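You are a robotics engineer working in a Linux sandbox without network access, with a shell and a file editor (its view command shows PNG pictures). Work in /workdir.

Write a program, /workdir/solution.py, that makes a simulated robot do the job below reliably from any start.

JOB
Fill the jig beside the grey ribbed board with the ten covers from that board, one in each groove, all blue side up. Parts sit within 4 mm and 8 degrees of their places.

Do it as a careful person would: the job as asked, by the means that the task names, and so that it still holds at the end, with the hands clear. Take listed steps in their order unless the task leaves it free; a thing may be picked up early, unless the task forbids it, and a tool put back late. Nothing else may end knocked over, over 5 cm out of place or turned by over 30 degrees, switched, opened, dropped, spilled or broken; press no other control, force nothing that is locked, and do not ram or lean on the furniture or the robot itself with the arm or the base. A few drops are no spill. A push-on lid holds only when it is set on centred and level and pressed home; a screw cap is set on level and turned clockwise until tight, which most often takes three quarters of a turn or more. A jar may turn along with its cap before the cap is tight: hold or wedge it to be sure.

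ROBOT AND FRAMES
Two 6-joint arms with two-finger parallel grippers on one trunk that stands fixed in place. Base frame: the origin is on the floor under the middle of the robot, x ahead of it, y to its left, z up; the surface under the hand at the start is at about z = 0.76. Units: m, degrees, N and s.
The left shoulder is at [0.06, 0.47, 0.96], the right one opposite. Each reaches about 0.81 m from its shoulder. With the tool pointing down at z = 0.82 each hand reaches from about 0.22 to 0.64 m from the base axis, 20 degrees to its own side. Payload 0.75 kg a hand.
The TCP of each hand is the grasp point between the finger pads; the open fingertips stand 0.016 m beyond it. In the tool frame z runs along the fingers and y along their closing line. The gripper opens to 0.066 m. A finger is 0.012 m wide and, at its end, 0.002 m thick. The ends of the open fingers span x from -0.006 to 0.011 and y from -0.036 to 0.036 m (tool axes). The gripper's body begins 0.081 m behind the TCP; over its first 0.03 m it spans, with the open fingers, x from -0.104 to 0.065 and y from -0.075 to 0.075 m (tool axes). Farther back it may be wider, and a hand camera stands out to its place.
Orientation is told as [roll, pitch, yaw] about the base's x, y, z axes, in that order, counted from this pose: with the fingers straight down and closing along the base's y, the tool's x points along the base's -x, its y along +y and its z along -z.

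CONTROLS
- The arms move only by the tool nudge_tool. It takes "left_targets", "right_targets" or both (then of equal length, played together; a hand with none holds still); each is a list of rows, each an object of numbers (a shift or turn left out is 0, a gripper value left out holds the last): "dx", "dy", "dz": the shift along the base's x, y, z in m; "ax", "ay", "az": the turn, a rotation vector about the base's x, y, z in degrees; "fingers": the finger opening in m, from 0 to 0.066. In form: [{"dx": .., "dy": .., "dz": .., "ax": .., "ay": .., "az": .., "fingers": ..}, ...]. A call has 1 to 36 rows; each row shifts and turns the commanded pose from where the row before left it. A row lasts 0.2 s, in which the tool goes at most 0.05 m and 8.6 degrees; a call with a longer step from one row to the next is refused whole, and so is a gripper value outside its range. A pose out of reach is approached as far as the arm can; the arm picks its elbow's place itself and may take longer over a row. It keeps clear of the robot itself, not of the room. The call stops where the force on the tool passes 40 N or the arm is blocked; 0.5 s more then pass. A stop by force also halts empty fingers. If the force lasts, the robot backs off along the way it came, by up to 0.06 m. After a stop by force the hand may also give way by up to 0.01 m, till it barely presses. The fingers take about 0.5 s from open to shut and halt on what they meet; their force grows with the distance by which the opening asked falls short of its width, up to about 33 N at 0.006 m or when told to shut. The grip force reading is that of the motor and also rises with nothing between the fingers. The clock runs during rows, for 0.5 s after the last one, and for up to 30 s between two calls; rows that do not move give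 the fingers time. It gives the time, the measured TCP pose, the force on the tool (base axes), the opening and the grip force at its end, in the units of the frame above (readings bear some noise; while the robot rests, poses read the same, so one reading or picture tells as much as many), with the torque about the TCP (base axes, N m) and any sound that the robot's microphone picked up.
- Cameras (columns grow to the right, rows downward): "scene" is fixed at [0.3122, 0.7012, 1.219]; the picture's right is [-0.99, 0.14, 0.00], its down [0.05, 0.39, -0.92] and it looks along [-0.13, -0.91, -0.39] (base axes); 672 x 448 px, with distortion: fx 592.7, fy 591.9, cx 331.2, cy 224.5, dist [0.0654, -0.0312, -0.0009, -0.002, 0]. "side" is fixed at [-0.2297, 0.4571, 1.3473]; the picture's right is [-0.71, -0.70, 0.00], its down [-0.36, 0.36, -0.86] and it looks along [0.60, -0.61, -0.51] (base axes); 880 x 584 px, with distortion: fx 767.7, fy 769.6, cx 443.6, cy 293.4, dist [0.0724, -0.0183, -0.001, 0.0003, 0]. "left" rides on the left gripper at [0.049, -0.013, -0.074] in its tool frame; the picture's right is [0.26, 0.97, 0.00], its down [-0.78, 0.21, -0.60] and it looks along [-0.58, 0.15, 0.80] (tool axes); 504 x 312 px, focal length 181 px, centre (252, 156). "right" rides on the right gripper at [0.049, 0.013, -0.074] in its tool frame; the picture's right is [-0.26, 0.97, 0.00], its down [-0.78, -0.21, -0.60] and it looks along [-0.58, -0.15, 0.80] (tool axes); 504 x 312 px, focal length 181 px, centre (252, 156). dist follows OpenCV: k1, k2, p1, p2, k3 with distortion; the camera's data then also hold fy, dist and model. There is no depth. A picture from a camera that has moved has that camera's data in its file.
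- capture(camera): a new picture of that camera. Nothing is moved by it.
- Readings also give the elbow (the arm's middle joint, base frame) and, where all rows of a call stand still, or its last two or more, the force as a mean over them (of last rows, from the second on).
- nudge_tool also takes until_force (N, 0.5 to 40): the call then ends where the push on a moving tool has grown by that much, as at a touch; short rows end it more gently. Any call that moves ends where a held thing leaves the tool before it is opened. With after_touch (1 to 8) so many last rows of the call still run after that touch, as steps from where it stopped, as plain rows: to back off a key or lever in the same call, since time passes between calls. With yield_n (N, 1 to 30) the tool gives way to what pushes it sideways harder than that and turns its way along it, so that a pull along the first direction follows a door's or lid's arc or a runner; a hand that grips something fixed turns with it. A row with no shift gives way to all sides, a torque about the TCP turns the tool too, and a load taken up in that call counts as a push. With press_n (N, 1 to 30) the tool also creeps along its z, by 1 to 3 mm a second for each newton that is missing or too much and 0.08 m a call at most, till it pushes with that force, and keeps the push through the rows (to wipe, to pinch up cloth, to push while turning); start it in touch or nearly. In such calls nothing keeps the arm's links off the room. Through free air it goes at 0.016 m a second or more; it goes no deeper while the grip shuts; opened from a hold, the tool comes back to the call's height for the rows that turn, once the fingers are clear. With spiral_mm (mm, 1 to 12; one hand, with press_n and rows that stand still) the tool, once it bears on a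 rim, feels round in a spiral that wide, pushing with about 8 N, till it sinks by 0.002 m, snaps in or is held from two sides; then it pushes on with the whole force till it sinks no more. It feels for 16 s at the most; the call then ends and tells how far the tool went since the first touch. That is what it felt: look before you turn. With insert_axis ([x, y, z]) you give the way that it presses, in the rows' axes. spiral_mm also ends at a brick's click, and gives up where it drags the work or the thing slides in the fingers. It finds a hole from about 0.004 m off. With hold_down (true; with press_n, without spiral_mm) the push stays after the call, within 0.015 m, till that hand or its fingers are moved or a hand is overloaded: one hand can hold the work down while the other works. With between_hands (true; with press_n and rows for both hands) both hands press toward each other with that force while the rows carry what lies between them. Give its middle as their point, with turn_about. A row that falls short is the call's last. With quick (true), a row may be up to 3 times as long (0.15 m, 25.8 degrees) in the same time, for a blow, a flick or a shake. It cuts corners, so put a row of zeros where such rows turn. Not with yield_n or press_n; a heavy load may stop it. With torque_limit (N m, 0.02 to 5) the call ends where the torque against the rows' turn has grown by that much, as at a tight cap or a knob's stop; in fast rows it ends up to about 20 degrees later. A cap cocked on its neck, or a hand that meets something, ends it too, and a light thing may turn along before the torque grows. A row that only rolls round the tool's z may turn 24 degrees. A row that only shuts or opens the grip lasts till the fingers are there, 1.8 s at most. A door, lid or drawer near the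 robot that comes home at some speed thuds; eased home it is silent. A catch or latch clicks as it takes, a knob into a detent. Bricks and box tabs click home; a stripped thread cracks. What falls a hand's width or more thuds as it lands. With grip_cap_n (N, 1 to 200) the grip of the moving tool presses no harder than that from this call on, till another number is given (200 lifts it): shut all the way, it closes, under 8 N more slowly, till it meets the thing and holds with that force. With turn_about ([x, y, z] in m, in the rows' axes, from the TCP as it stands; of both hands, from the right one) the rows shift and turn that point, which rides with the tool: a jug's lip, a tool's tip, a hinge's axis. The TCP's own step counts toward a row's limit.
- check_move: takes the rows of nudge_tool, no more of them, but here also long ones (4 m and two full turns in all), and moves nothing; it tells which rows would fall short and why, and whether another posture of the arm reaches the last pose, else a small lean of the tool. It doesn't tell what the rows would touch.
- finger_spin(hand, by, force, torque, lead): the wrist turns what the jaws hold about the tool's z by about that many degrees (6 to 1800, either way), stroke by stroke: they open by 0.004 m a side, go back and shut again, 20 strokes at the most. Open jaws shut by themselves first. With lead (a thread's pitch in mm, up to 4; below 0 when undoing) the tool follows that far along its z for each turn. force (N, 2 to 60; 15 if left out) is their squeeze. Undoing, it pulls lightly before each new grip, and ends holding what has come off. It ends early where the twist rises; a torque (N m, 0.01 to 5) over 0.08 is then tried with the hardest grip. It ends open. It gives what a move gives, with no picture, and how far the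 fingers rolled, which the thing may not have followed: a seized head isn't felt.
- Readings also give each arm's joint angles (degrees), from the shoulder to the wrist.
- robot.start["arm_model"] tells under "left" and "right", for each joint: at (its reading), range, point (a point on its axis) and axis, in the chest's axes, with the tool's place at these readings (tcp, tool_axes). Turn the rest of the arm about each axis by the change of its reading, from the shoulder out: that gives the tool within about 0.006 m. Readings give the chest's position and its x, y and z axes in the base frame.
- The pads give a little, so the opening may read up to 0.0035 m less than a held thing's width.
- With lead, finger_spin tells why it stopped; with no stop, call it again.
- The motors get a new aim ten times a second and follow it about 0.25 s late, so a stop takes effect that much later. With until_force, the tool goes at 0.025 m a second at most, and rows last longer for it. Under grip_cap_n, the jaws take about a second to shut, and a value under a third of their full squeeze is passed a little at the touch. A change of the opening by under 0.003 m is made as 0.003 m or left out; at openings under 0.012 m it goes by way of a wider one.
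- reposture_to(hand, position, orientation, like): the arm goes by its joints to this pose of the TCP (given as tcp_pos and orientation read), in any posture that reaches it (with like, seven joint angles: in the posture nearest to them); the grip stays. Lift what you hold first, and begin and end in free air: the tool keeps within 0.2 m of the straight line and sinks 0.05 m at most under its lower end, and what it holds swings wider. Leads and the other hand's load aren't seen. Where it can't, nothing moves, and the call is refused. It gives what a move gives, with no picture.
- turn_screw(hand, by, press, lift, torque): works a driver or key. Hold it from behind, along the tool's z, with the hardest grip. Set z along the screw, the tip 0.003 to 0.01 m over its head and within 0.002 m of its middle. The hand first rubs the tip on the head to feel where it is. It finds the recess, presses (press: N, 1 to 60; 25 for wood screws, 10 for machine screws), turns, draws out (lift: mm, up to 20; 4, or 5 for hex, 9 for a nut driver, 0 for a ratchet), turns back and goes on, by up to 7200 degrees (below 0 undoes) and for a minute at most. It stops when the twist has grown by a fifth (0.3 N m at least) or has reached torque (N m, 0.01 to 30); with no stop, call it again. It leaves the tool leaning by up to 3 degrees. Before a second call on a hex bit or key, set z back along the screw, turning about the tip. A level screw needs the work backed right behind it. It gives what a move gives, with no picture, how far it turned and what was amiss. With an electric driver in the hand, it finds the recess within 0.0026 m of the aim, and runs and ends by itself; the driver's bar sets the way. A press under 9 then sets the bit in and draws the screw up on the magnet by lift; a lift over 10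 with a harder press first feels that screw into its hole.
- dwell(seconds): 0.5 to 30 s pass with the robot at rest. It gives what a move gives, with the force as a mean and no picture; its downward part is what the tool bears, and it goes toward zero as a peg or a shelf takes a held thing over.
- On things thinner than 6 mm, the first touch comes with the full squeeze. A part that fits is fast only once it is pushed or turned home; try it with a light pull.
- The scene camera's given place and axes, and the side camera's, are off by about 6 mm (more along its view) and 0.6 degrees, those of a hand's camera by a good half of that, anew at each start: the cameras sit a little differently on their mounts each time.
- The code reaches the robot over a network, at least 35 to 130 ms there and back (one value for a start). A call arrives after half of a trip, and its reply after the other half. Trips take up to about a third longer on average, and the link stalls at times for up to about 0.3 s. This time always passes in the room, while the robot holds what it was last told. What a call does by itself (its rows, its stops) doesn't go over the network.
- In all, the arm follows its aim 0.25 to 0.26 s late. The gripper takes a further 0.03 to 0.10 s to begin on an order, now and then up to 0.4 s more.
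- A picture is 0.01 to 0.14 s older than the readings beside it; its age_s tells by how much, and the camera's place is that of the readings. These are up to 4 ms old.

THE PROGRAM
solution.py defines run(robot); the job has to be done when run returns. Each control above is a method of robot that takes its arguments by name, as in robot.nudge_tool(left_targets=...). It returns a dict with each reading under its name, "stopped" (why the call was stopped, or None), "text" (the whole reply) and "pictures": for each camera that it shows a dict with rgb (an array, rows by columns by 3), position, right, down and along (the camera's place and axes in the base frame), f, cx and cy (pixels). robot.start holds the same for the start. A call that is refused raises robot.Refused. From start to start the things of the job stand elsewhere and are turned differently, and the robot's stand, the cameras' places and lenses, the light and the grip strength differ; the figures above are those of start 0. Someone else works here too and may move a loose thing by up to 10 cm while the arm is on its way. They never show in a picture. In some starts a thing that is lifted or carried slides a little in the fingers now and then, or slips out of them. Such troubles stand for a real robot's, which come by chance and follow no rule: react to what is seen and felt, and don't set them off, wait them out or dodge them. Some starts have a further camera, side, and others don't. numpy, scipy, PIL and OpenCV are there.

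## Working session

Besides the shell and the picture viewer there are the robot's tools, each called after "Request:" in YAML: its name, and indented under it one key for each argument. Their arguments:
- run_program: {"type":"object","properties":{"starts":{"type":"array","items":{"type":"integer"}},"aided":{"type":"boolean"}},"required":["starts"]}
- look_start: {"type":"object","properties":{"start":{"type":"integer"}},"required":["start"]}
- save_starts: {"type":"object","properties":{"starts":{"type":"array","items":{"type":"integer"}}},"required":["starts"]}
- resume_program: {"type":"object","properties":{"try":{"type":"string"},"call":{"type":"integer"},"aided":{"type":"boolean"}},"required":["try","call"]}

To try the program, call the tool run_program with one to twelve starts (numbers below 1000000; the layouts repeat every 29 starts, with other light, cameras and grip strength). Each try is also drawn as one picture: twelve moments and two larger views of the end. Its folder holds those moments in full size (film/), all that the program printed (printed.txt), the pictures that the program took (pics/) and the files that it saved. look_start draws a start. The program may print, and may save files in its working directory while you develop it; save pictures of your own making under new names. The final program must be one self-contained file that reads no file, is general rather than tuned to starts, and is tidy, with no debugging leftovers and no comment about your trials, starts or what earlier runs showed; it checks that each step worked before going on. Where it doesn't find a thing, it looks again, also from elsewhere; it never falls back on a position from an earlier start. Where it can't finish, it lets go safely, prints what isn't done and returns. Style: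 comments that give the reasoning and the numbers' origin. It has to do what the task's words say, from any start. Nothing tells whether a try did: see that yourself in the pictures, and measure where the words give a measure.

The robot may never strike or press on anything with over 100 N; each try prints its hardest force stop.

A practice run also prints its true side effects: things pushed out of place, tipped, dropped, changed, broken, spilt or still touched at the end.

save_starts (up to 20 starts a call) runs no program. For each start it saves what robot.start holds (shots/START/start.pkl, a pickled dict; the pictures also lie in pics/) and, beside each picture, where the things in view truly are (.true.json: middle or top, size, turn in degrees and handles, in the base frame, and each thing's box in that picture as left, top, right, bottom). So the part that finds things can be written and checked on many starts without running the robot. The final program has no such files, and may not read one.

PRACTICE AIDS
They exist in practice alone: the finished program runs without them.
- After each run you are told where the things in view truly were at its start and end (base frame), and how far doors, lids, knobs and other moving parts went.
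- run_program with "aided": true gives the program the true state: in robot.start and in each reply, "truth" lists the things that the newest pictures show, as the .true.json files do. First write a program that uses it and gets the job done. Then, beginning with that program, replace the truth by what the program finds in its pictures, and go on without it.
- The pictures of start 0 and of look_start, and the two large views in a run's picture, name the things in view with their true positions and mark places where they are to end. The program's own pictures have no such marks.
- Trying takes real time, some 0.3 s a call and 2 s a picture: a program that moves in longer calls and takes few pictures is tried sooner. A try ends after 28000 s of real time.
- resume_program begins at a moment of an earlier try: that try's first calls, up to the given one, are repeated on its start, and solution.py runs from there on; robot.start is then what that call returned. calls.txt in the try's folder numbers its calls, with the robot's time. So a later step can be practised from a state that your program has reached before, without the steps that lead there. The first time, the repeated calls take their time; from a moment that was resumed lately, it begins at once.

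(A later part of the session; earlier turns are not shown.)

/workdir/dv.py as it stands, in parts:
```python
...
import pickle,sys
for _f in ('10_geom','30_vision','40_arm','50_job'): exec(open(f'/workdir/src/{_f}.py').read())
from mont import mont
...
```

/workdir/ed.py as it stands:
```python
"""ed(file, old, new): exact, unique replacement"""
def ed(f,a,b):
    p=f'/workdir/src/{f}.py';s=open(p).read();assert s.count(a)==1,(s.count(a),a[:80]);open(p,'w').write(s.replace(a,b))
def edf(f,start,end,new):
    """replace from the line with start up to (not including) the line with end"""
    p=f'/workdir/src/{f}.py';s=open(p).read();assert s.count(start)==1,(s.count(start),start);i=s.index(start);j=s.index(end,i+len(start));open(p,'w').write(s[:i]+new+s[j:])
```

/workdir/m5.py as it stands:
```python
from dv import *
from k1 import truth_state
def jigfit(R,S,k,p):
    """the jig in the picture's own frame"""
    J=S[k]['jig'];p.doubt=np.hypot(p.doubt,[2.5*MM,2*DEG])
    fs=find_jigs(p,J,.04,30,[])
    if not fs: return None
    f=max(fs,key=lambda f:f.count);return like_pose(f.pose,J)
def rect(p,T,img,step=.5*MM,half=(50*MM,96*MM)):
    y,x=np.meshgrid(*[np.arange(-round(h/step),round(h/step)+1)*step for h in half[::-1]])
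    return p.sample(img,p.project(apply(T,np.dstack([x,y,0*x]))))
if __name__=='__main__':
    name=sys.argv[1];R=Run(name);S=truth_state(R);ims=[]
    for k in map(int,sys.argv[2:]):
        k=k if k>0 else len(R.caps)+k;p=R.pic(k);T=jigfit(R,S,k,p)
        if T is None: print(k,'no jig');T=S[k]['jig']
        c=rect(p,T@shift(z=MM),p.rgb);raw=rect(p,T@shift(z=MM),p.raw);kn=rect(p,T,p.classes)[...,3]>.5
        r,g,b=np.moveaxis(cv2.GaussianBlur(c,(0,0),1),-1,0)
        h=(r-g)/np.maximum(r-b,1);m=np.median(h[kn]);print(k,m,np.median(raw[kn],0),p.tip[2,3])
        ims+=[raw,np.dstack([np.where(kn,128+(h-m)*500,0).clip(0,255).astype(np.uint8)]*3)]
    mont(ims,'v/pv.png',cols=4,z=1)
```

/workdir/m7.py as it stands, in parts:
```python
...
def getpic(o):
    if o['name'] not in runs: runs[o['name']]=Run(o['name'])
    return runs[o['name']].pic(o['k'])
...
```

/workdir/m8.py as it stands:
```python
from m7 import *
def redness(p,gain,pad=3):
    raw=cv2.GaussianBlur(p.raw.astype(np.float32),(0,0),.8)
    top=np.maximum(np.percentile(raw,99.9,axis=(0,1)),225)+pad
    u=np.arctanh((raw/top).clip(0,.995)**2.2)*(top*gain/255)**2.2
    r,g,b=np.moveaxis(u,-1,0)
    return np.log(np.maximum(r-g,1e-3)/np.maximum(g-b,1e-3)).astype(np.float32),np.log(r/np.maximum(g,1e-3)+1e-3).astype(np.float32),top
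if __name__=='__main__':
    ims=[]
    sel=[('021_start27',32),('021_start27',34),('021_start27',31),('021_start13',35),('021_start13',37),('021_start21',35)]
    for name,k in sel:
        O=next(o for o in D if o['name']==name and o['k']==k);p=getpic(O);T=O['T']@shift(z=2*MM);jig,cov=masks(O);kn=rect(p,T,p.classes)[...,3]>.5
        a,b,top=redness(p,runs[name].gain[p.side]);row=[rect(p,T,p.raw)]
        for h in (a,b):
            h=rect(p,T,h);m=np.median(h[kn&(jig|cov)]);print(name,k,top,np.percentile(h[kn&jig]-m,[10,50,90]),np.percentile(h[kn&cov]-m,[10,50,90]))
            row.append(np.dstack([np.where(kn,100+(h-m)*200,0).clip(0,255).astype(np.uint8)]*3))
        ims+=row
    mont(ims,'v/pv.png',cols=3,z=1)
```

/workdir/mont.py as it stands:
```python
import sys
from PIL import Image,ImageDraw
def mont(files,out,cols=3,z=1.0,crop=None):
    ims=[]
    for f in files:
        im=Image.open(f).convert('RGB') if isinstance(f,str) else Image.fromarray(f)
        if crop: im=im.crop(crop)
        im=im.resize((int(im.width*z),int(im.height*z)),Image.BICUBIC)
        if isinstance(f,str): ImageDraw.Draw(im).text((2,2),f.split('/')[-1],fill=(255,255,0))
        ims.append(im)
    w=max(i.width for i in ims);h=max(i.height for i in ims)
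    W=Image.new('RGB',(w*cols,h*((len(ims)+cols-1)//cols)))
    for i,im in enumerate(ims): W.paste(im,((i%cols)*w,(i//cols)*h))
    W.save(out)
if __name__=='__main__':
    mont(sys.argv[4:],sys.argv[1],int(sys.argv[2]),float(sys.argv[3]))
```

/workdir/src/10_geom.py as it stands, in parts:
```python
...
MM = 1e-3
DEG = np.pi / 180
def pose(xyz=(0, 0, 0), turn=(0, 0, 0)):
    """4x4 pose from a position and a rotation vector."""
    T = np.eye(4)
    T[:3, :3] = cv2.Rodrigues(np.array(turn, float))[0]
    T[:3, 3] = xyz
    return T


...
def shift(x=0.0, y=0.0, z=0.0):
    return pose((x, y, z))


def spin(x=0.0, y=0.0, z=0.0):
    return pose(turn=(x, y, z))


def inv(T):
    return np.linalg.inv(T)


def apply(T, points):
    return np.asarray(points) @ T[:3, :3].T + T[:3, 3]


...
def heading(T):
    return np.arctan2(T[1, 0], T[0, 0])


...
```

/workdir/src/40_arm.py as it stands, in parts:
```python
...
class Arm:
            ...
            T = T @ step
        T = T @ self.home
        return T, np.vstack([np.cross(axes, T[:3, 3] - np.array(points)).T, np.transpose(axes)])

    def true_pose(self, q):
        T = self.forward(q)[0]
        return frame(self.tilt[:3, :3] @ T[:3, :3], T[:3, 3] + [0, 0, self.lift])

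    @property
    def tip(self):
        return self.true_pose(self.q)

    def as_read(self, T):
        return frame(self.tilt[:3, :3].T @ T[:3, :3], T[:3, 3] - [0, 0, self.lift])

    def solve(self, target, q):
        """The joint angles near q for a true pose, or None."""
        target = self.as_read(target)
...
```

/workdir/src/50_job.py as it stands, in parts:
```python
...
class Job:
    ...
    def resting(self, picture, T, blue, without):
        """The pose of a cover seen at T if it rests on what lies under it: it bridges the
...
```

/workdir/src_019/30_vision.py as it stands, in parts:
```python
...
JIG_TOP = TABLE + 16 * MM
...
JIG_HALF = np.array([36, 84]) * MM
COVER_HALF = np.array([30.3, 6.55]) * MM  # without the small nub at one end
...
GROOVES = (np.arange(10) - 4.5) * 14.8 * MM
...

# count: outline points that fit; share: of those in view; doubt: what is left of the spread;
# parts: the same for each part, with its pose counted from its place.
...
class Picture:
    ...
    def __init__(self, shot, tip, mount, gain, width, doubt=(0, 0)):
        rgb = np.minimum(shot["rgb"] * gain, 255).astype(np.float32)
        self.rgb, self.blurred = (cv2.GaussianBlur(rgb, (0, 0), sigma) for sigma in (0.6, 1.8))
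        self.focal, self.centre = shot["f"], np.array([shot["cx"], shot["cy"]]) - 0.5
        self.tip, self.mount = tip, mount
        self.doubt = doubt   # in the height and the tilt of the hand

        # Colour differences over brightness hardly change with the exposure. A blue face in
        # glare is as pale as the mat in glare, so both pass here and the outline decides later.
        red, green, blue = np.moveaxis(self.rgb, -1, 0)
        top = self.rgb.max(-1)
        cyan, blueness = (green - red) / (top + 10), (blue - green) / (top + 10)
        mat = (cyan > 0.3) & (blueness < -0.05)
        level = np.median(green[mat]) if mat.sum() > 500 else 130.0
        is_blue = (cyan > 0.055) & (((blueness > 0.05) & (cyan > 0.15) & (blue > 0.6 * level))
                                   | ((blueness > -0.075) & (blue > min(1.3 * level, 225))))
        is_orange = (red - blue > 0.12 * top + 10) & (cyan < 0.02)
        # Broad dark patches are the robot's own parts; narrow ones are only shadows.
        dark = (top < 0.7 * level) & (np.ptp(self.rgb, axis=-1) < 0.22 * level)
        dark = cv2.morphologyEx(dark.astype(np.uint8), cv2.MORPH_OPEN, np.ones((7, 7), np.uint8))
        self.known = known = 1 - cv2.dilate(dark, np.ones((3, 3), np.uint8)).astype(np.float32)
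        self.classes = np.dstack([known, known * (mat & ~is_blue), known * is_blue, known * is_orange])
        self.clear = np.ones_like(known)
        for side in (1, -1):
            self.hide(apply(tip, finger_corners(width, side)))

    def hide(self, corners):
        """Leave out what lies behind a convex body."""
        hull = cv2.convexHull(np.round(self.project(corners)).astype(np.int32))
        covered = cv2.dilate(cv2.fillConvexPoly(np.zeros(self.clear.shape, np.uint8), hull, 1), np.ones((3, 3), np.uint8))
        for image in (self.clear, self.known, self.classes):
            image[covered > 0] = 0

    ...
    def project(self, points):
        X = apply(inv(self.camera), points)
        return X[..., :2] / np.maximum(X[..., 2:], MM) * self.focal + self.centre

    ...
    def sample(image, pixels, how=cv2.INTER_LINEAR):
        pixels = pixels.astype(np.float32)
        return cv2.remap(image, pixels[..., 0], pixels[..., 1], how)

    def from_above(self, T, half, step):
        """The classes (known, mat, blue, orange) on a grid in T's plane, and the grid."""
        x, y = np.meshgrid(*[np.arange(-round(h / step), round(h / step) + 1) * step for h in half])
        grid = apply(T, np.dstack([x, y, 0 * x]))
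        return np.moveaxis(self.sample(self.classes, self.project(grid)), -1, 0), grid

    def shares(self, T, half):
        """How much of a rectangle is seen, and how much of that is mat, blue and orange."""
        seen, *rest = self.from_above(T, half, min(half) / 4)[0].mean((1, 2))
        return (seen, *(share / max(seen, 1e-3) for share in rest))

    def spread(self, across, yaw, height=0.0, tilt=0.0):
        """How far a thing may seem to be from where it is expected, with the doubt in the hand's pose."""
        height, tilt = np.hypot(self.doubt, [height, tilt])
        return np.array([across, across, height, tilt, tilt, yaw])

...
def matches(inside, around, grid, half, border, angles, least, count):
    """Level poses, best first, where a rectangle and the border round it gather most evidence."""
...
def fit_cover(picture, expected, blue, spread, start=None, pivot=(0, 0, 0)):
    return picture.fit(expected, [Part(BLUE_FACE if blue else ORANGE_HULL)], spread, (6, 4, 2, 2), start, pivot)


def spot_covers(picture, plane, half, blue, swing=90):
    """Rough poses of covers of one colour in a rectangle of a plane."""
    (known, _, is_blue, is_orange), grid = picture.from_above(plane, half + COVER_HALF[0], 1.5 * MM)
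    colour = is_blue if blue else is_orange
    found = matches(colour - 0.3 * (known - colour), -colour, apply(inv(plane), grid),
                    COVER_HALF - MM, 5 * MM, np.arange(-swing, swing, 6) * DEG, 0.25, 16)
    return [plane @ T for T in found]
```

View /workdir/v/pv.png

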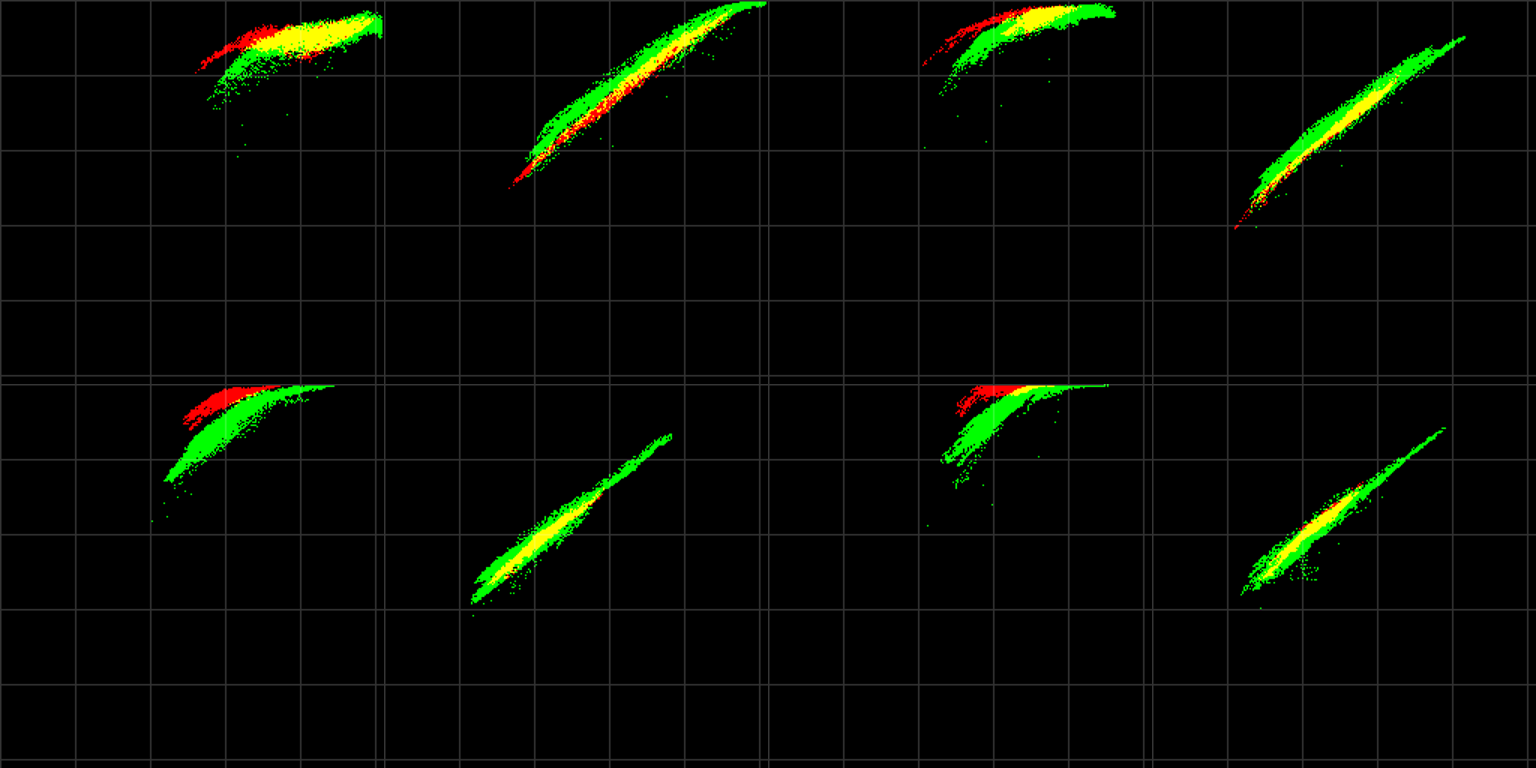

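```bash
cd /workdir && sed -i "s/('021_start13',35),('021_start13',37),('021_start21',35)/('021_start13',34),('021_start13',36),('021_start21',35)/; s/O=next(o for o in D if o\['name'\]==name and o\['k'\]==k)/O=min((o for o in D if o['name']==name),key=lambda o:abs(o['k']-k))/" m8.py && python3 m8.py | tail -6
```

```text
021_start13 34 [253.11 247.37 250.14] [-0.33 -0.03  0.11] [0.01 0.2  0.45]
021_start13 34 [253.11 247.37 250.14] [-0.35 -0.02  0.13] [-0.09  0.05  0.38]
021_start13 36 [257.42 251.01 252.4 ] [-0.25 -0.03  0.1 ] [0.07 0.51 0.62]
021_start13 36 [257.42 251.01 252.4 ] [-0.38 -0.03  0.09] [-0.13  0.37  0.53]
021_start21 35 [257.97 256.3  257.59] [-0.24 -0.1   0.15] [0.22 0.39 0.53]
021_start21 35 [257.97 256.3  257.59] [-0.2  -0.04  0.05] [0.18 0.36 0.53]
```

View /workdir/v/pv.png

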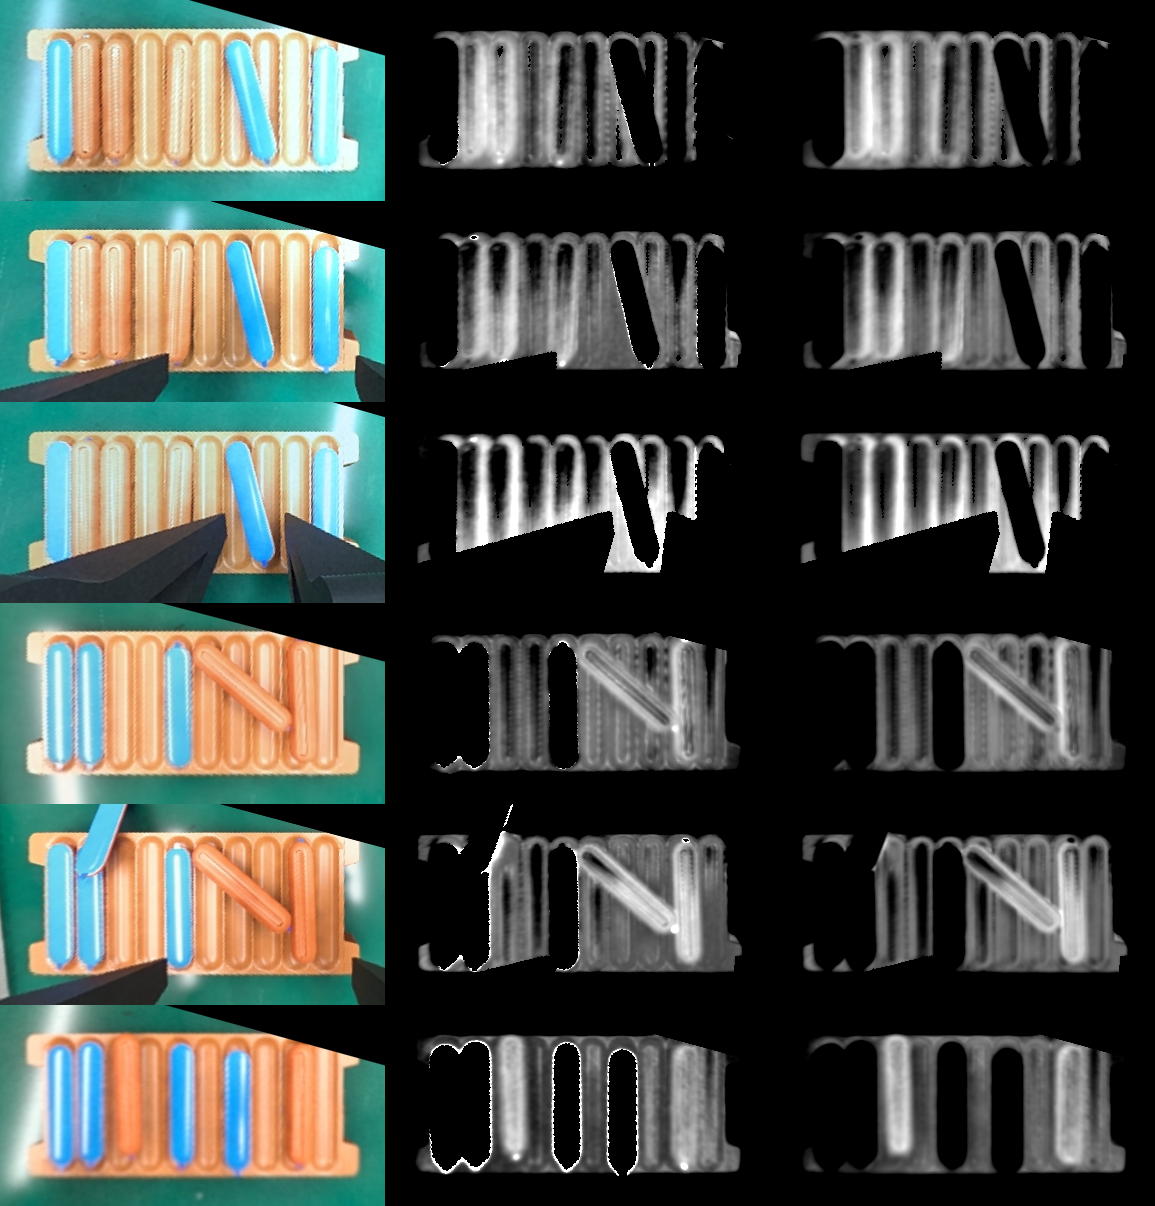

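```bash
cd /workdir && python3 - <<'E'
from ed import *
ed('30_vision','''        self.doubt = doubt   # in the height and the tilt of the hand
''','''        self.doubt = doubt   # in the height and the tilt of the hand
        self.raw, self.gain = shot["rgb"], gain
''')
ed('30_vision','''    @property
    def camera(self):''','''    def fade_jig(self, jig):
        """Turn the jig's orange grey, which leaves the slightly redder orange of the covers.

        The cameras flatten bright tones about like tanh. With that undone, shade and glare leave
        the hue alone, and by this measure a cover's is 0.45 more than the jig's."""
        raw = cv2.GaussianBlur(self.raw.astype(np.float32), (0, 0), 0.8)
        white = np.maximum(np.percentile(raw, 99.9, axis=(0, 1)), 225) + 3
        light = np.arctanh((raw / white).clip(0, 0.995) ** 2.2) * (white * self.gain) ** 2.2
        red, green, blue = np.moveaxis(light.astype(np.float32), -1, 0)
        hue = np.log(np.maximum(red - green, 1) / np.maximum(green - blue, 1))
        (_, _, _, orange), grid = self.from_above(jig, JIG_HALF, 2 * MM)
        hues = self.sample(hue, self.project(grid))[orange > 0.99]
        if len(hues) > 100:
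            fading = (self.classes[..., 3] > 0) * (1 - ((hue - np.median(hues) - FADE[0]) / FADE[1]).clip(0, 1))
            self.rgb += fading[..., None] * (self.rgb[..., 1:2] - self.rgb)
            self.classes[..., 3] -= fading

    @property
    def camera(self):''')
ed('30_vision','# count: outline points that fit;','FADE = [0.1, 0.2]\n# count: outline points that fit;')
E
cat > m9.py <<'E'
from m7 import *
import dv,collections
class J0(Job):
    def __init__(s): s.board=pose((5,5,0));s.loose=[];s.filled=np.zeros(10,bool)
def level_pic(o):
    """the picture with its hand moved so that the jig is level at the origin"""
    p=getpic(o);Z=shift(z=JIG_TOP);p.tip=Z@inv(o['T'])@p.tip;p.doubt=np.array([.4*MM,.3*DEG]);j=J0();j.jig=Z
    for c in o['C']:
        g=np.abs(GROOVES-c[1]).argmin()
        if c[4]<8 and abs(c[0])<4*MM and abs(c[3])<.06 and abs(GROOVES[g]-c[1])<2*MM: j.filled[g]=True
    return p,j
if __name__=='__main__':
  if len(sys.argv)>2: dv.FADE[:]=map(float,sys.argv[1:3])
  st=collections.defaultdict(list);fp=collections.defaultdict(list)
  for o in D:
    p,j=level_pic(o);p.fade_jig(j.jig);tr=[c for c in o['C'] if c[4]>120];hit={}
    for T in spot_covers(p,j.jig@shift(z=2*MM),JIG_HALF+10*MM,False):
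        for _ in range(2):
            f=fit_cover(p,j.resting(p,T,False,None),False,p.spread(4*MM,6*DEG,.5*MM,DEG));T=f.pose
        seen,_,_,fill=p.shares(T@shift(z=3*MM),COVER_HALF-[4*MM,1*MM])
        e=[(np.r_[(spin(z=-c[3])[:2,:2]@(T[:2,3]-c[:2]))/MM,((heading(T)-c[3])/DEG+90)%180-90]) for c in tr]
        i=[k for k,x in enumerate(e) if (np.abs(x)<[10,4,8]).all()]
        if i: hit.setdefault(i[0],(f.count,f.share,fill,*e[i[0]]))
        elif f.count>=15 and f.share>.45: fp[o['name']].append((o['k'],int(f.count),round(float(f.share),2),round(float(fill),2),*np.round(T[:2,3]/MM).astype(int).tolist(),round(heading(T)/DEG)))
    for k,c in enumerate(tr):
        if p.shares(pose((c[0],c[1],JIG_TOP),(0,0,c[3])),COVER_HALF)[0]>.55: st[o['name'],o['high']].append(hit.get(k,(0,0,0,np.nan,np.nan,np.nan)))
  for k,v in st.items():
    v=np.array(v);print(k,len(v),'found',(v[:,0]>0).sum(),'share',np.percentile(v[v[:,0]>0,1],[0,25,50]) if v[:,0].any() else '','fill',np.percentile(v[v[:,0]>0,2],[0,50]) if v[:,0].any() else '','err',np.nanmax(np.abs(v[:,3:]),0).round(1))
  for k,v in fp.items(): print('FP',k,len(v),sorted(v,key=lambda x:-x[2])[:3])
E
python3 m9.py 2>&1 | grep -v Warn | cut -c1-220
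```

```text
('021_start10', np.False_) 5 found 5 share [0.41 0.83 0.86] fill [0.79 0.99] err [1.  1.4 1.1]
('021_start10', np.True_) 5 found 5 share [0.76 0.76 0.81] fill [0.95 0.99] err [1.3 0.3 1.2]
('021_start13', np.False_) 9 found 4 share [0.29 0.56 0.76] fill [0.83 0.91] err [0.5 1.1 3.5]
('021_start13', np.True_) 5 found 2 share [0.34 0.35 0.35] fill [0.55 0.57] err [1.9 2.7 7. ]
('021_start21', np.False_) 11 found 11 share [0.62 0.86 0.91] fill [0.61 0.96] err [2.6 1.1 1.1]
('021_start21', np.True_) 7 found 7 share [0.86 0.92 0.95] fill [0.95 0.98] err [1.  0.8 0.6]
('021_start27', np.False_) 16 found 5 share [0.4  0.43 0.45] fill [0.2  0.32] err [3.5 3.5 5.2]
('021_start27', np.True_) 11 found 2 share [0.41 0.41 0.41] fill [0.88 0.9 ] err [2.6 3.6 5.4]
('021_start35', np.False_) 14 found 11 share [0.23 0.54 0.8 ] fill [0.61 0.92] err [4.  1.4 2.9]
('021_start35', np.True_) 8 found 4 share [0.86 0.9  0.93] fill [0.66 0.79] err [1.  0.2 1. ]
('021_start6', np.False_) 11 found 11 share [0.47 0.67 0.76] fill [0.8  0.97] err [6.6 0.5 1.6]
('021_start6', np.True_) 7 found 7 share [0.78 0.82 0.91] fill [0.89 0.96] err [1.5 0.5 1.4]
('019_start4', np.True_) 1 found 1 share [0.97 0.97 0.97] fill [0.99 0.99] err [0.2 0.1 0. ]
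('019_start4', np.False_) 1 found 1 share [0.91 0.91 0.91] fill [1. 1.] err [0.6 0.5 0.5]
('019_start7', np.True_) 1 found 1 share [0.78 0.78 0.78] fill [0.63 0.63] err [1.2 0.  0.5]
('019_start7', np.False_) 1 found 1 share [0.96 0.96 0.96] fill [0.97 0.97] err [1.  0.2 1.4]
('014_start0', np.True_) 2 found 2 share [0.48 0.61 0.73] fill [0.78 0.88] err [0.3 0.7 2. ]
('014_start0', np.False_) 1 found 1 share [0.45 0.45 0.45] fill [0.78 0.78] err [1.7 2.4 0.6]
('019_start6', np.False_) 1 found 1 share [0.83 0.83 0.83] fill [0.89 0.89] err [0.  0.1 0.3]
('019_start6', np.True_) 1 found 1 share [0.98 0.98 0.98] fill [0.9 0.9] err [0.7 0.  0.6]
FP 021_start10 1 [(16, 31, 0.53, 0.43, -1, -69, -1)]
FP 021_start13 3 [(31, 25, 0.53, 0.77, 9, 43, 47), (37, 29, 0.5, 0.74, 6, 40, 49), (26, 28, 0.48, 0.76, 5, 38, 51)]
FP 021_start27 4 [(31, 26, 0.54, 0.71, 5, 17, 14), (21, 15, 0.52, 0.91, -28, -31, 86), (27, 29, 0.5, 0.87, 1, -49, -13)]
FP 019_start6 3 [(167, 34, 0.65, 0.61, -2, 94, 5), (20, 35, 0.6, 0.92, -6, -95, -42), (167, 29, 0.5, 0.53, -1, -92, -38)]
```

```bash
cd /workdir && cat > m10.py <<'E'
from m9 import *
def evidence(p,jig,deg=2):
    raw=cv2.GaussianBlur(p.raw.astype(np.float32),(0,0),.8)
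    white=np.maximum(np.percentile(raw,99.9,axis=(0,1)),225)+3
    light=np.arctanh((raw/white).clip(0,.995)**2.2)*(white*p.gain)**2.2
    r,g,b=np.moveaxis(light.astype(np.float32),-1,0)
    hue=np.log(np.maximum(r-g,1)/np.maximum(g-b,1)) if FE==0 else np.log(np.maximum(r,1)/np.maximum(g,1))
    x=raw[...,2 if FE==0 else 1]/255
    pure=cv2.erode(p.classes[...,3],np.ones((3,3)))
    _,grid=p.from_above(jig,JIG_HALF,MM);px=p.project(grid);m=p.sample(pure,px)>.99
    X,H=p.sample(x,px)[m],p.sample(hue,px)[m]
    c=np.array([np.median(H)])
    for _ in range(6):
        res=H-np.polyval(c,X);c=np.polyfit(X,H,deg,w=1/np.sqrt(np.abs(res)+.03)*np.where(res>0,.8,1))
    return (hue-np.polyval(c,x.clip(*np.percentile(X,[2,98])))).astype(np.float32),pure,hue-np.median(H),raw[...,0]/white[0]
FE=0
if __name__=='__main__':
    ims=[]
    sel=[('021_start27',32),('021_start27',34),('021_start27',21),('021_start13',34),('021_start13',26),('021_start35',34)]
    for name,k in sel:
        O=min((o for o in D if o['name']==name),key=lambda o:abs(o['k']-k));p,j=level_pic(O);T=j.jig@shift(z=2*MM)
        row=[rect(p,T,p.raw)]
        for FE in (0,1):
            e,pure,h,sat=evidence(p,j.jig)
            for im in ((h,e) if FE==0 else (e,)): row.append(np.dstack([np.where(rect(p,T,pure)>.5,90+rect(p,T,im.astype(np.float32))*300,0).clip(0,255).astype(np.uint8)]*3))
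        ims+=row
    mont(ims,'v/pv.png',cols=4,z=.9)
E
python3 m10.py
```

```text
(no output)
```

View /workdir/v/pv.png

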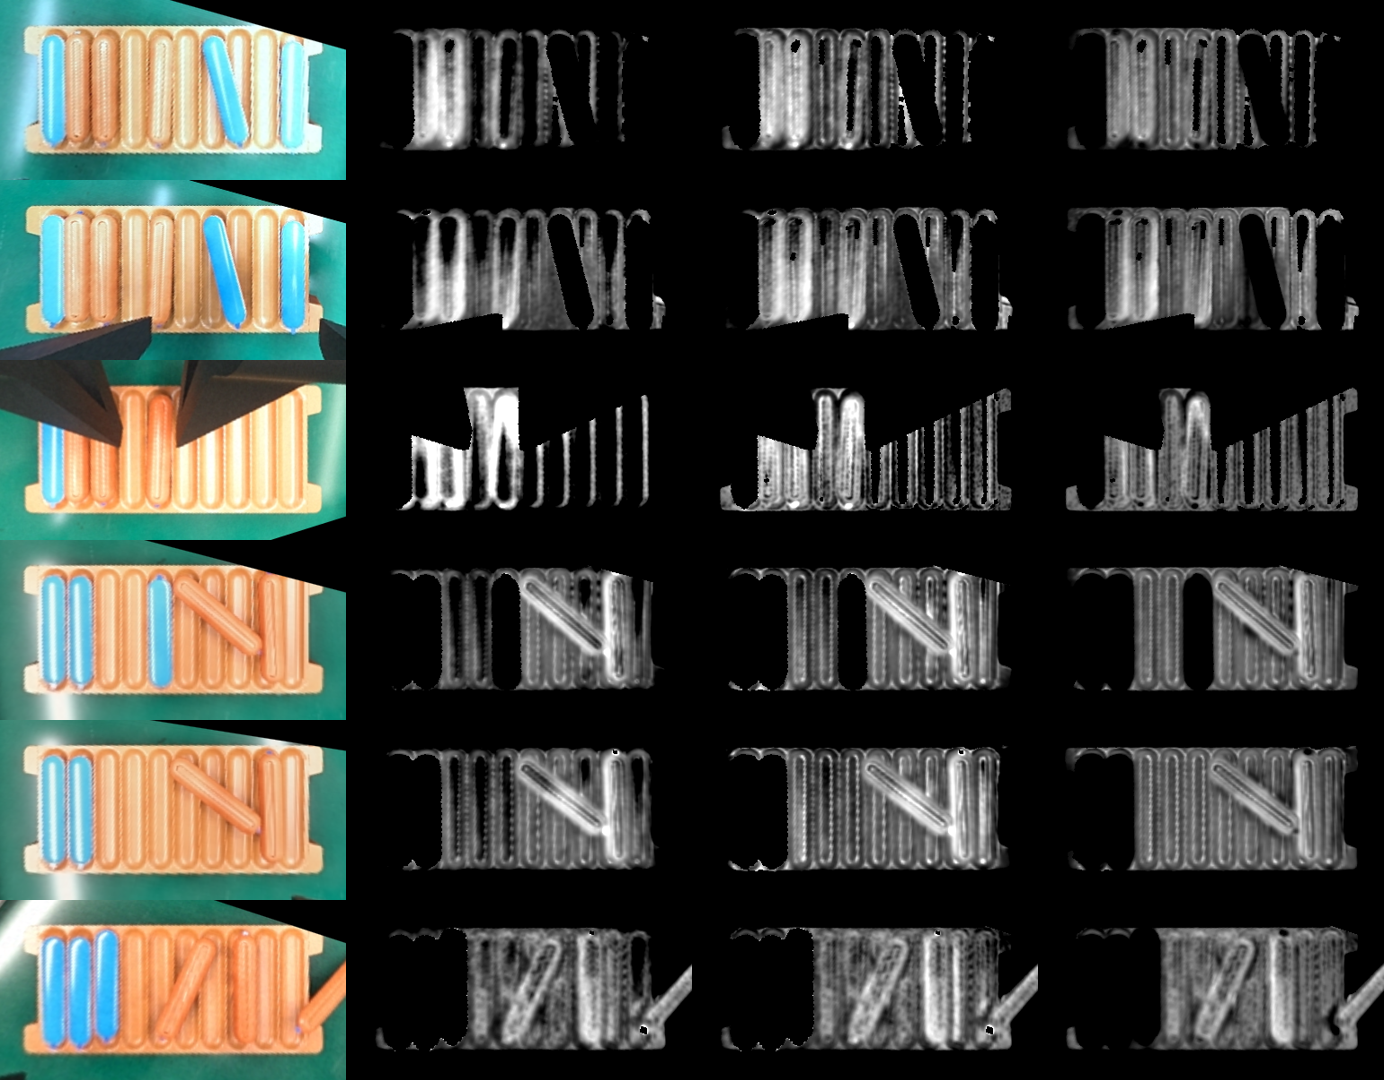

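```bash
cd /workdir && cat > m11.py <<'E'
from m9 import *
def redder(p,jig,v):
    raw=cv2.GaussianBlur(p.raw.astype(np.float32),(0,0),v.get('s',.8))
    white=max(np.percentile(raw[...,0],99.9),225)+v.get('pad',3)
    y={'atanh':lambda:np.log(np.arctanh((raw[...,0]/white).clip(.01,.995)**2.2))/.25,'log':lambda:-np.log((white+v.get('pad2',6)-raw[...,0]).clip(3))/.35,'raw':lambda:raw[...,0]/10}[v['f']]()
    x=raw[...,1]/255
    _,grid=p.from_above(jig,JIG_HALF,MM);px=p.project(grid);m=p.sample(cv2.erode(p.classes[...,3],np.ones((3,3))),px)>.99
    X,Y=p.sample(x,px)[m],p.sample(y.astype(np.float32),px)[m];w=np.ones(len(X))
    for _ in range(6):
        c=np.polyfit(X,Y,v.get('deg',2),w=w);res=Y-np.polyval(c,X);w=np.where(res>0,v.get('q',.8),1)/np.sqrt(np.abs(res)+.1)
    e=y-np.polyval(c,x.clip(*np.percentile(X,[0.5,99.5]))if v.get('clip') else x)
    if v.get('norm'): e=e/(3*np.median(np.abs(res))+.3)
    return e.clip(-1,v.get('top',1.5)).astype(np.float32)
def search(p,e,plane,half,angles,step,count,v):
    (known,_,_,orange),grid=p.from_above(plane,half+COVER_HALF[0],step);E=p.sample(e,p.project(grid))*orange
    ins,ring=E-v.get('neg',.5)*(known-orange),-E*v.get('ring',1)
    out=[]
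    for T in matches(ins,ring,apply(inv(plane),grid),COVER_HALF-.5*MM,4*MM,angles,.05,count):
        T=plane@T
        x,y=np.meshgrid(np.arange(-34,34.1),np.arange(-10,10.1));px=p.project(apply(T,np.dstack([x,y,0*x])*MM));o=p.sample(p.classes,px);E=p.sample(e,px)*o[...,3];b=(abs(x)<30)&(abs(y)<6.1)
        out.append((T,(E-v.get('neg',.5)*(o[...,0]-o[...,3]))[b].mean()-v.get('ring',1)*E[~b].mean()))
    return out
if __name__=='__main__':
  P=[(o,*level_pic(o)) for o in D]
  for v in eval(sys.argv[1]):
    st=collections.defaultdict(list);fp=collections.defaultdict(list)
    for o,p,j in P:
        e=redder(p,j.jig,v);tr=[c for c in o['C'] if c[4]>60];hit={};bad=0
        for T,s in search(p,e,j.jig@shift(z=1.5*MM),JIG_HALF+10*MM,np.arange(-90,90,5)*DEG,1.5*MM,6,v):
            er=[(np.r_[(spin(z=-c[3])[:2,:2]@(T[:2,3]-c[:2]))/MM,((heading(T)-c[3])/DEG+90)%180-90]) for c in tr]
            i=[k for k,x in enumerate(er) if (np.abs(x)<[14,4,8]).all()]
            if i: hit.setdefault(i[0],(s,*er[i[0]]))
            elif not any(np.linalg.norm(x[:2])<25 for x in er): bad=max(bad,s)
        fp[o['name']].append(bad)
        for k,c in enumerate(tr):
            if p.shares(pose((c[0],c[1],JIG_TOP),(0,0,c[3])),COVER_HALF)[0]>.8: st[o['name']].append(hit.get(k,(0,np.nan,np.nan,np.nan)))
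    print(v)
    for k in fp:
        a=np.array(st[k]).reshape(-1,4)
        print('  ',k,len(a),*(('score',np.percentile(a[:,0],[0,20,50]),'err',np.nanpercentile(np.abs(a[:,1:]),90,axis=0).round(1)) if len(a) else ()),'false',np.percentile(fp[k],[50,100]))
E
python3 m11.py "[dict(f='atanh'),dict(f='raw',norm=1)]" 2>&1 | grep -v Warn | cut -c1-220
```

```text
{'f': 'atanh'}
   021_start10 10 score [0.   1.24 1.38] err [6.6 1.1 5. ] false [0.54 0.63]
   021_start13 11 score [0.   0.   0.64] err [2.6 1.5 3. ] false [0.35 0.45]
   021_start21 15 score [0.85 1.06 1.33] err [2.5 1.3 3. ] false [0.51 0.57]
   021_start27 24 score [0.   0.   0.14] err [1.9 2.6 6. ] false [0.27 0.51]
   021_start35 21 score [0.   0.   1.04] err [1.9 0.8 0. ] false [0.51 0.84]
   021_start6 18 score [1.12 1.22 1.35] err [2.8 1.  2.3] false [0.39 0.5 ]
   019_start4 1 score [1.53 1.53 1.53] err [0.5 0.5 0. ] false [0.39 0.44]
   019_start7 2 score [0.46 0.61 0.84] err [3.7 0.6 2.9] false [0.43 0.45]
   019_start8 0 false [0.5  0.58]
   019_start2 0 false [0.42 0.69]
   014_start0 2 score [0.88 1.01 1.2 ] err [0.7 1.8 0.9] false [0.45 0.52]
   019_start6 11 score [0.   0.   0.28] err [10.2  3.3  7. ] false [0.4  0.55]
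   019_start9 0 false [0.39 0.46]
{'f': 'raw', 'norm': 1}
   021_start10 10 score [0.   1.04 1.19] err [6.5 2.  5. ] false [0.4 0.5]
   021_start13 11 score [0.   0.   0.64] err [2.6 0.9 3. ] false [0.35 0.44]
   021_start21 15 score [0.66 0.77 1.08] err [2.5 2.2 3. ] false [0.42 0.51]
   021_start27 24 score [0.   0.   0.15] err [1.9 2.6 6. ] false [0.25 0.46]
   021_start35 21 score [0.   0.   0.74] err [1.6 2.3 2.5] false [0.44 0.53]
   021_start6 18 score [0.84 1.09 1.24] err [2.8 1.  2.3] false [0.39 0.46]
   019_start4 1 score [1.37 1.37 1.37] err [0.5 0.5 0. ] false [0.36 0.47]
   019_start7 2 score [0.55 0.64 0.79] err [3.7 0.6 2.9] false [0.39 0.43]
   019_start8 0 false [0.48 0.59]
   019_start2 0 false [0.43 0.92]
   014_start0 2 score [1.1  1.26 1.5 ] err [0.7 1.8 0.9] false [0.44 0.6 ]
   019_start6 11 score [0. 0. 0.] err [7.1 3.3 6.8] false [0.4  0.49]
   019_start9 0 false [0.34 0.4 ]
```

```bash
cd /workdir && cat > m12.py <<'E'
from m11 import *
import copy
def search(p,e,plane,half,angles,step,v):
    (known,_,_,orange),grid=p.from_above(plane,half+COVER_HALF[0],step);E=p.sample(e,p.project(grid))*orange
    ins,ring=E-v.get('neg',.5)*(known-orange),-E.clip(v.get('lo',0))*v.get('ring',1)
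    out=[]
    for T in matches(ins,ring,apply(inv(plane),grid),COVER_HALF-.5*MM,4*MM,angles,-1,1):
        T=plane@T
        x,y=np.meshgrid(np.arange(-34,34.1),np.arange(-10,10.1));px=p.project(apply(T,np.dstack([x,y,0*x])*MM));o=p.sample(p.classes,px);E=p.sample(e,px)*o[...,3];b=(abs(x)<30)&(abs(y)<6.1)
        return T,(E-v.get('neg',.5)*(o[...,0]-o[...,3]))[b].mean()-v.get('ring',1)*E[~b].clip(v.get('lo',0)).mean()
def cases():
    for o in D:
        if o['name']=='019_start6': continue
        p0,j=level_pic(o);tr=[c for c in o['C'] if c[4]>60]
        for keep in [None]+tr:
            p=copy.deepcopy(p0)
            for c in tr:
                if c is not keep: p.hide(apply(pose((c[0],c[1],JIG_TOP+c[2]),(0,0,c[3])),[[x,y,z] for x in(-32*MM,32*MM) for y in(-6.5*MM,6.5*MM) for z in(-2*MM,2*MM)]))
            if keep is None or p.shares(pose((keep[0],keep[1],JIG_TOP),(0,0,keep[3])),COVER_HALF)[0]>.75: yield o,p,j,keep
if __name__=='__main__':
  P=list(cases())
  for v in eval(sys.argv[1]):
    st=collections.defaultdict(list);fp=collections.defaultdict(list)
    for o,p,j,c in P:
        T,s=search(p,redder(p,j.jig,v),j.jig@shift(z=1.5*MM),JIG_HALF+10*MM,np.arange(-90,90,5)*DEG,1.5*MM,v)
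        if c is None: fp[o['name']].append(s);continue
        x=np.r_[(spin(z=-c[3])[:2,:2]@(T[:2,3]-c[:2]))/MM,((heading(T)-c[3])/DEG+90)%180-90]
        st[o['name']].append((s,*x) if (np.abs(x)<[14,4,8]).all() else (0,np.nan,np.nan,np.nan))
    print(v,'false',np.percentile(sum(fp.values(),[]),[50,90,97,100]))
    for k in st:
        a=np.array(st[k]).reshape(-1,4)
        if k.startswith('021'): print('  ',k[9:],(a[:,0]>0).sum(),'of',len(a),'score',np.percentile(a[a[:,0]>0,0],[0,20,50]),'err',np.nanpercentile(np.abs(a[:,1:]),90,axis=0).round(1),'false',np.percentile(fp[k],[50,100]))
E
python3 m12.py "[dict(f='atanh'),dict(f='raw',norm=1),dict(f='log',norm=1),dict(f='atanh',norm=1,q=.5,top=1)]" 2>&1 | grep -v Warn | cut -c1-220
```

```text
{'f': 'atanh'} false [0.21 0.37 0.49 0.62]
   10 9 of 10 score [0.97 1.08 1.14] err [2.7 0.7 5. ] false [0.35 0.53]
   13 11 of 11 score [0.47 0.48 0.56] err [0.9 0.7 3. ] false [0.14 0.27]
   21 16 of 16 score [0.55 0.82 1.09] err [2.2 1.3 3. ] false [0.22 0.41]
   27 12 of 21 score [0.33 0.38 0.55] err [1.6 2.  1. ] false [0.1  0.24]
   35 15 of 21 score [0.36 0.72 0.92] err [1.5 1.6 5. ] false [0.23 0.62]
   6 18 of 18 score [0.83 0.97 1.15] err [3.8 1.1 2.3] false [0.23 0.33]
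{'f': 'raw', 'norm': 1} false [0.19 0.31 0.39 0.54]
   10 9 of 10 score [0.84 0.9  0.98] err [2.7 1.1 5. ] false [0.26 0.33]
   13 10 of 11 score [0.36 0.42 0.5 ] err [1.4 0.9 3.1] false [0.13 0.3 ]
   21 14 of 16 score [0.4  0.64 0.99] err [1.7 1.3 3. ] false [0.19 0.33]
   27 11 of 21 score [0.34 0.36 0.43] err [1.3 2.  1. ] false [0.1 0.2]
   35 14 of 21 score [0.32 0.55 0.76] err [1.5 2.3 5. ] false [0.22 0.42]
   6 18 of 18 score [0.63 0.88 1.08] err [3.8 1.  2.3] false [0.23 0.39]
{'f': 'log', 'norm': 1} false [0.24 0.41 0.49 0.58]
   10 10 of 10 score [0.52 0.81 1.02] err [5.4 1.8 2.1] false [0.39 0.58]
   13 10 of 11 score [0.47 0.48 0.56] err [0.9 0.9 3. ] false [0.17 0.31]
   21 16 of 16 score [0.43 0.65 0.95] err [2.3 1.5 3. ] false [0.25 0.41]
   27 12 of 21 score [0.28 0.32 0.43] err [1.3 2.  1. ] false [0.12 0.26]
   35 15 of 21 score [0.35 0.58 0.65] err [1.6 2.3 3. ] false [0.24 0.51]
   6 18 of 18 score [0.56 0.84 1.03] err [1.3 1.2 3. ] false [0.26 0.5 ]
{'f': 'atanh', 'norm': 1, 'q': 0.5, 'top': 1} false [0.24 0.36 0.41 0.44]
   10 9 of 10 score [0.62 0.69 0.7 ] err [5.4 0.7 5. ] false [0.32 0.38]
   13 11 of 11 score [0.39 0.42 0.49] err [1.2 0.8 3. ] false [0.17 0.3 ]
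   21 14 of 16 score [0.4  0.62 0.73] err [1.7 1.3 3. ] false [0.26 0.37]
   27 11 of 21 score [0.33 0.37 0.51] err [1.3 2.  1. ] false [0.14 0.29]
   35 15 of 21 score [0.31 0.46 0.6 ] err [1.2 0.8 3. ] false [0.24 0.44]
   6 18 of 18 score [0.58 0.66 0.73] err [2.8 1.1 2.3] false [0.28 0.42]
```

```bash
cd /workdir && cat > m13.py <<'E'
from m12 import *
v=dict(f='atanh');ims=[]
for o,p,j,c in cases():
    if c is None: continue
    e=redder(p,j.jig,v);T,s=search(p,e,j.jig@shift(z=1.5*MM),JIG_HALF+10*MM,np.arange(-90,90,5)*DEG,1.5*MM,v)
    x=np.r_[(spin(z=-c[3])[:2,:2]@(T[:2,3]-c[:2]))/MM,((heading(T)-c[3])/DEG+90)%180-90]
    if not (np.abs(x)<[14,4,8]).all(): print(o['name'][9:],o['k'],o['high'],np.round(np.array(c[:3])/MM),round(c[3]/DEG),c[4],x.round(),round(s,2))
E
python3 m13.py
```

```text
10 20 False [-2. 41.  2.] 5 166 [-2. -8.  0.] 0.61
27 21 False [-0. -7.  3.] -2 180 [  0.  -5. -13.] 0.43
27 22 True [-0. -7.  3.] -2 180 [-1. -6.  2.] 0.16
27 26 False [ -0. -39.   1.] 0 166 [-4. 92. -5.] 0.07
27 26 False [-0. -7.  3.] -2 180 [ 3. 60.  2.] 0.14
27 27 True [-0. -7.  3.] -2 180 [-3. -7.  2.] 0.11
27 32 True [-0. -7.  3.] -2 180 [-1. -6.  2.] 0.18
27 33 False [ -0. -39.   1.] 0 166 [-1.  8.  0.] 0.17
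27 34 False [ -0. -39.   1.] 0 166 [ 0.  5. -5.] 0.6
27 34 False [-0. -7.  3.] -2 180 [ 3.  6. -8.] 0.26
35 29 True [-1.  7.  3.] -25 180 [ 0. -6. 15.] 0.3
35 33 False [ 2. 92. -4.] -49 160 [ 3. -6. 14.] 0.92
35 33 False [-1.  7.  3.] -25 180 [-11.  15.  25.] 0.54
35 34 True [ 2. 92. -4.] -49 160 [-1. -4.  9.] 0.31
35 35 False [-1.  7.  3.] -25 180 [ 1. -4. 10.] 0.47
35 36 False [ 2. 92. -4.] -49 160 [ 1. -4.  9.] 0.89
```

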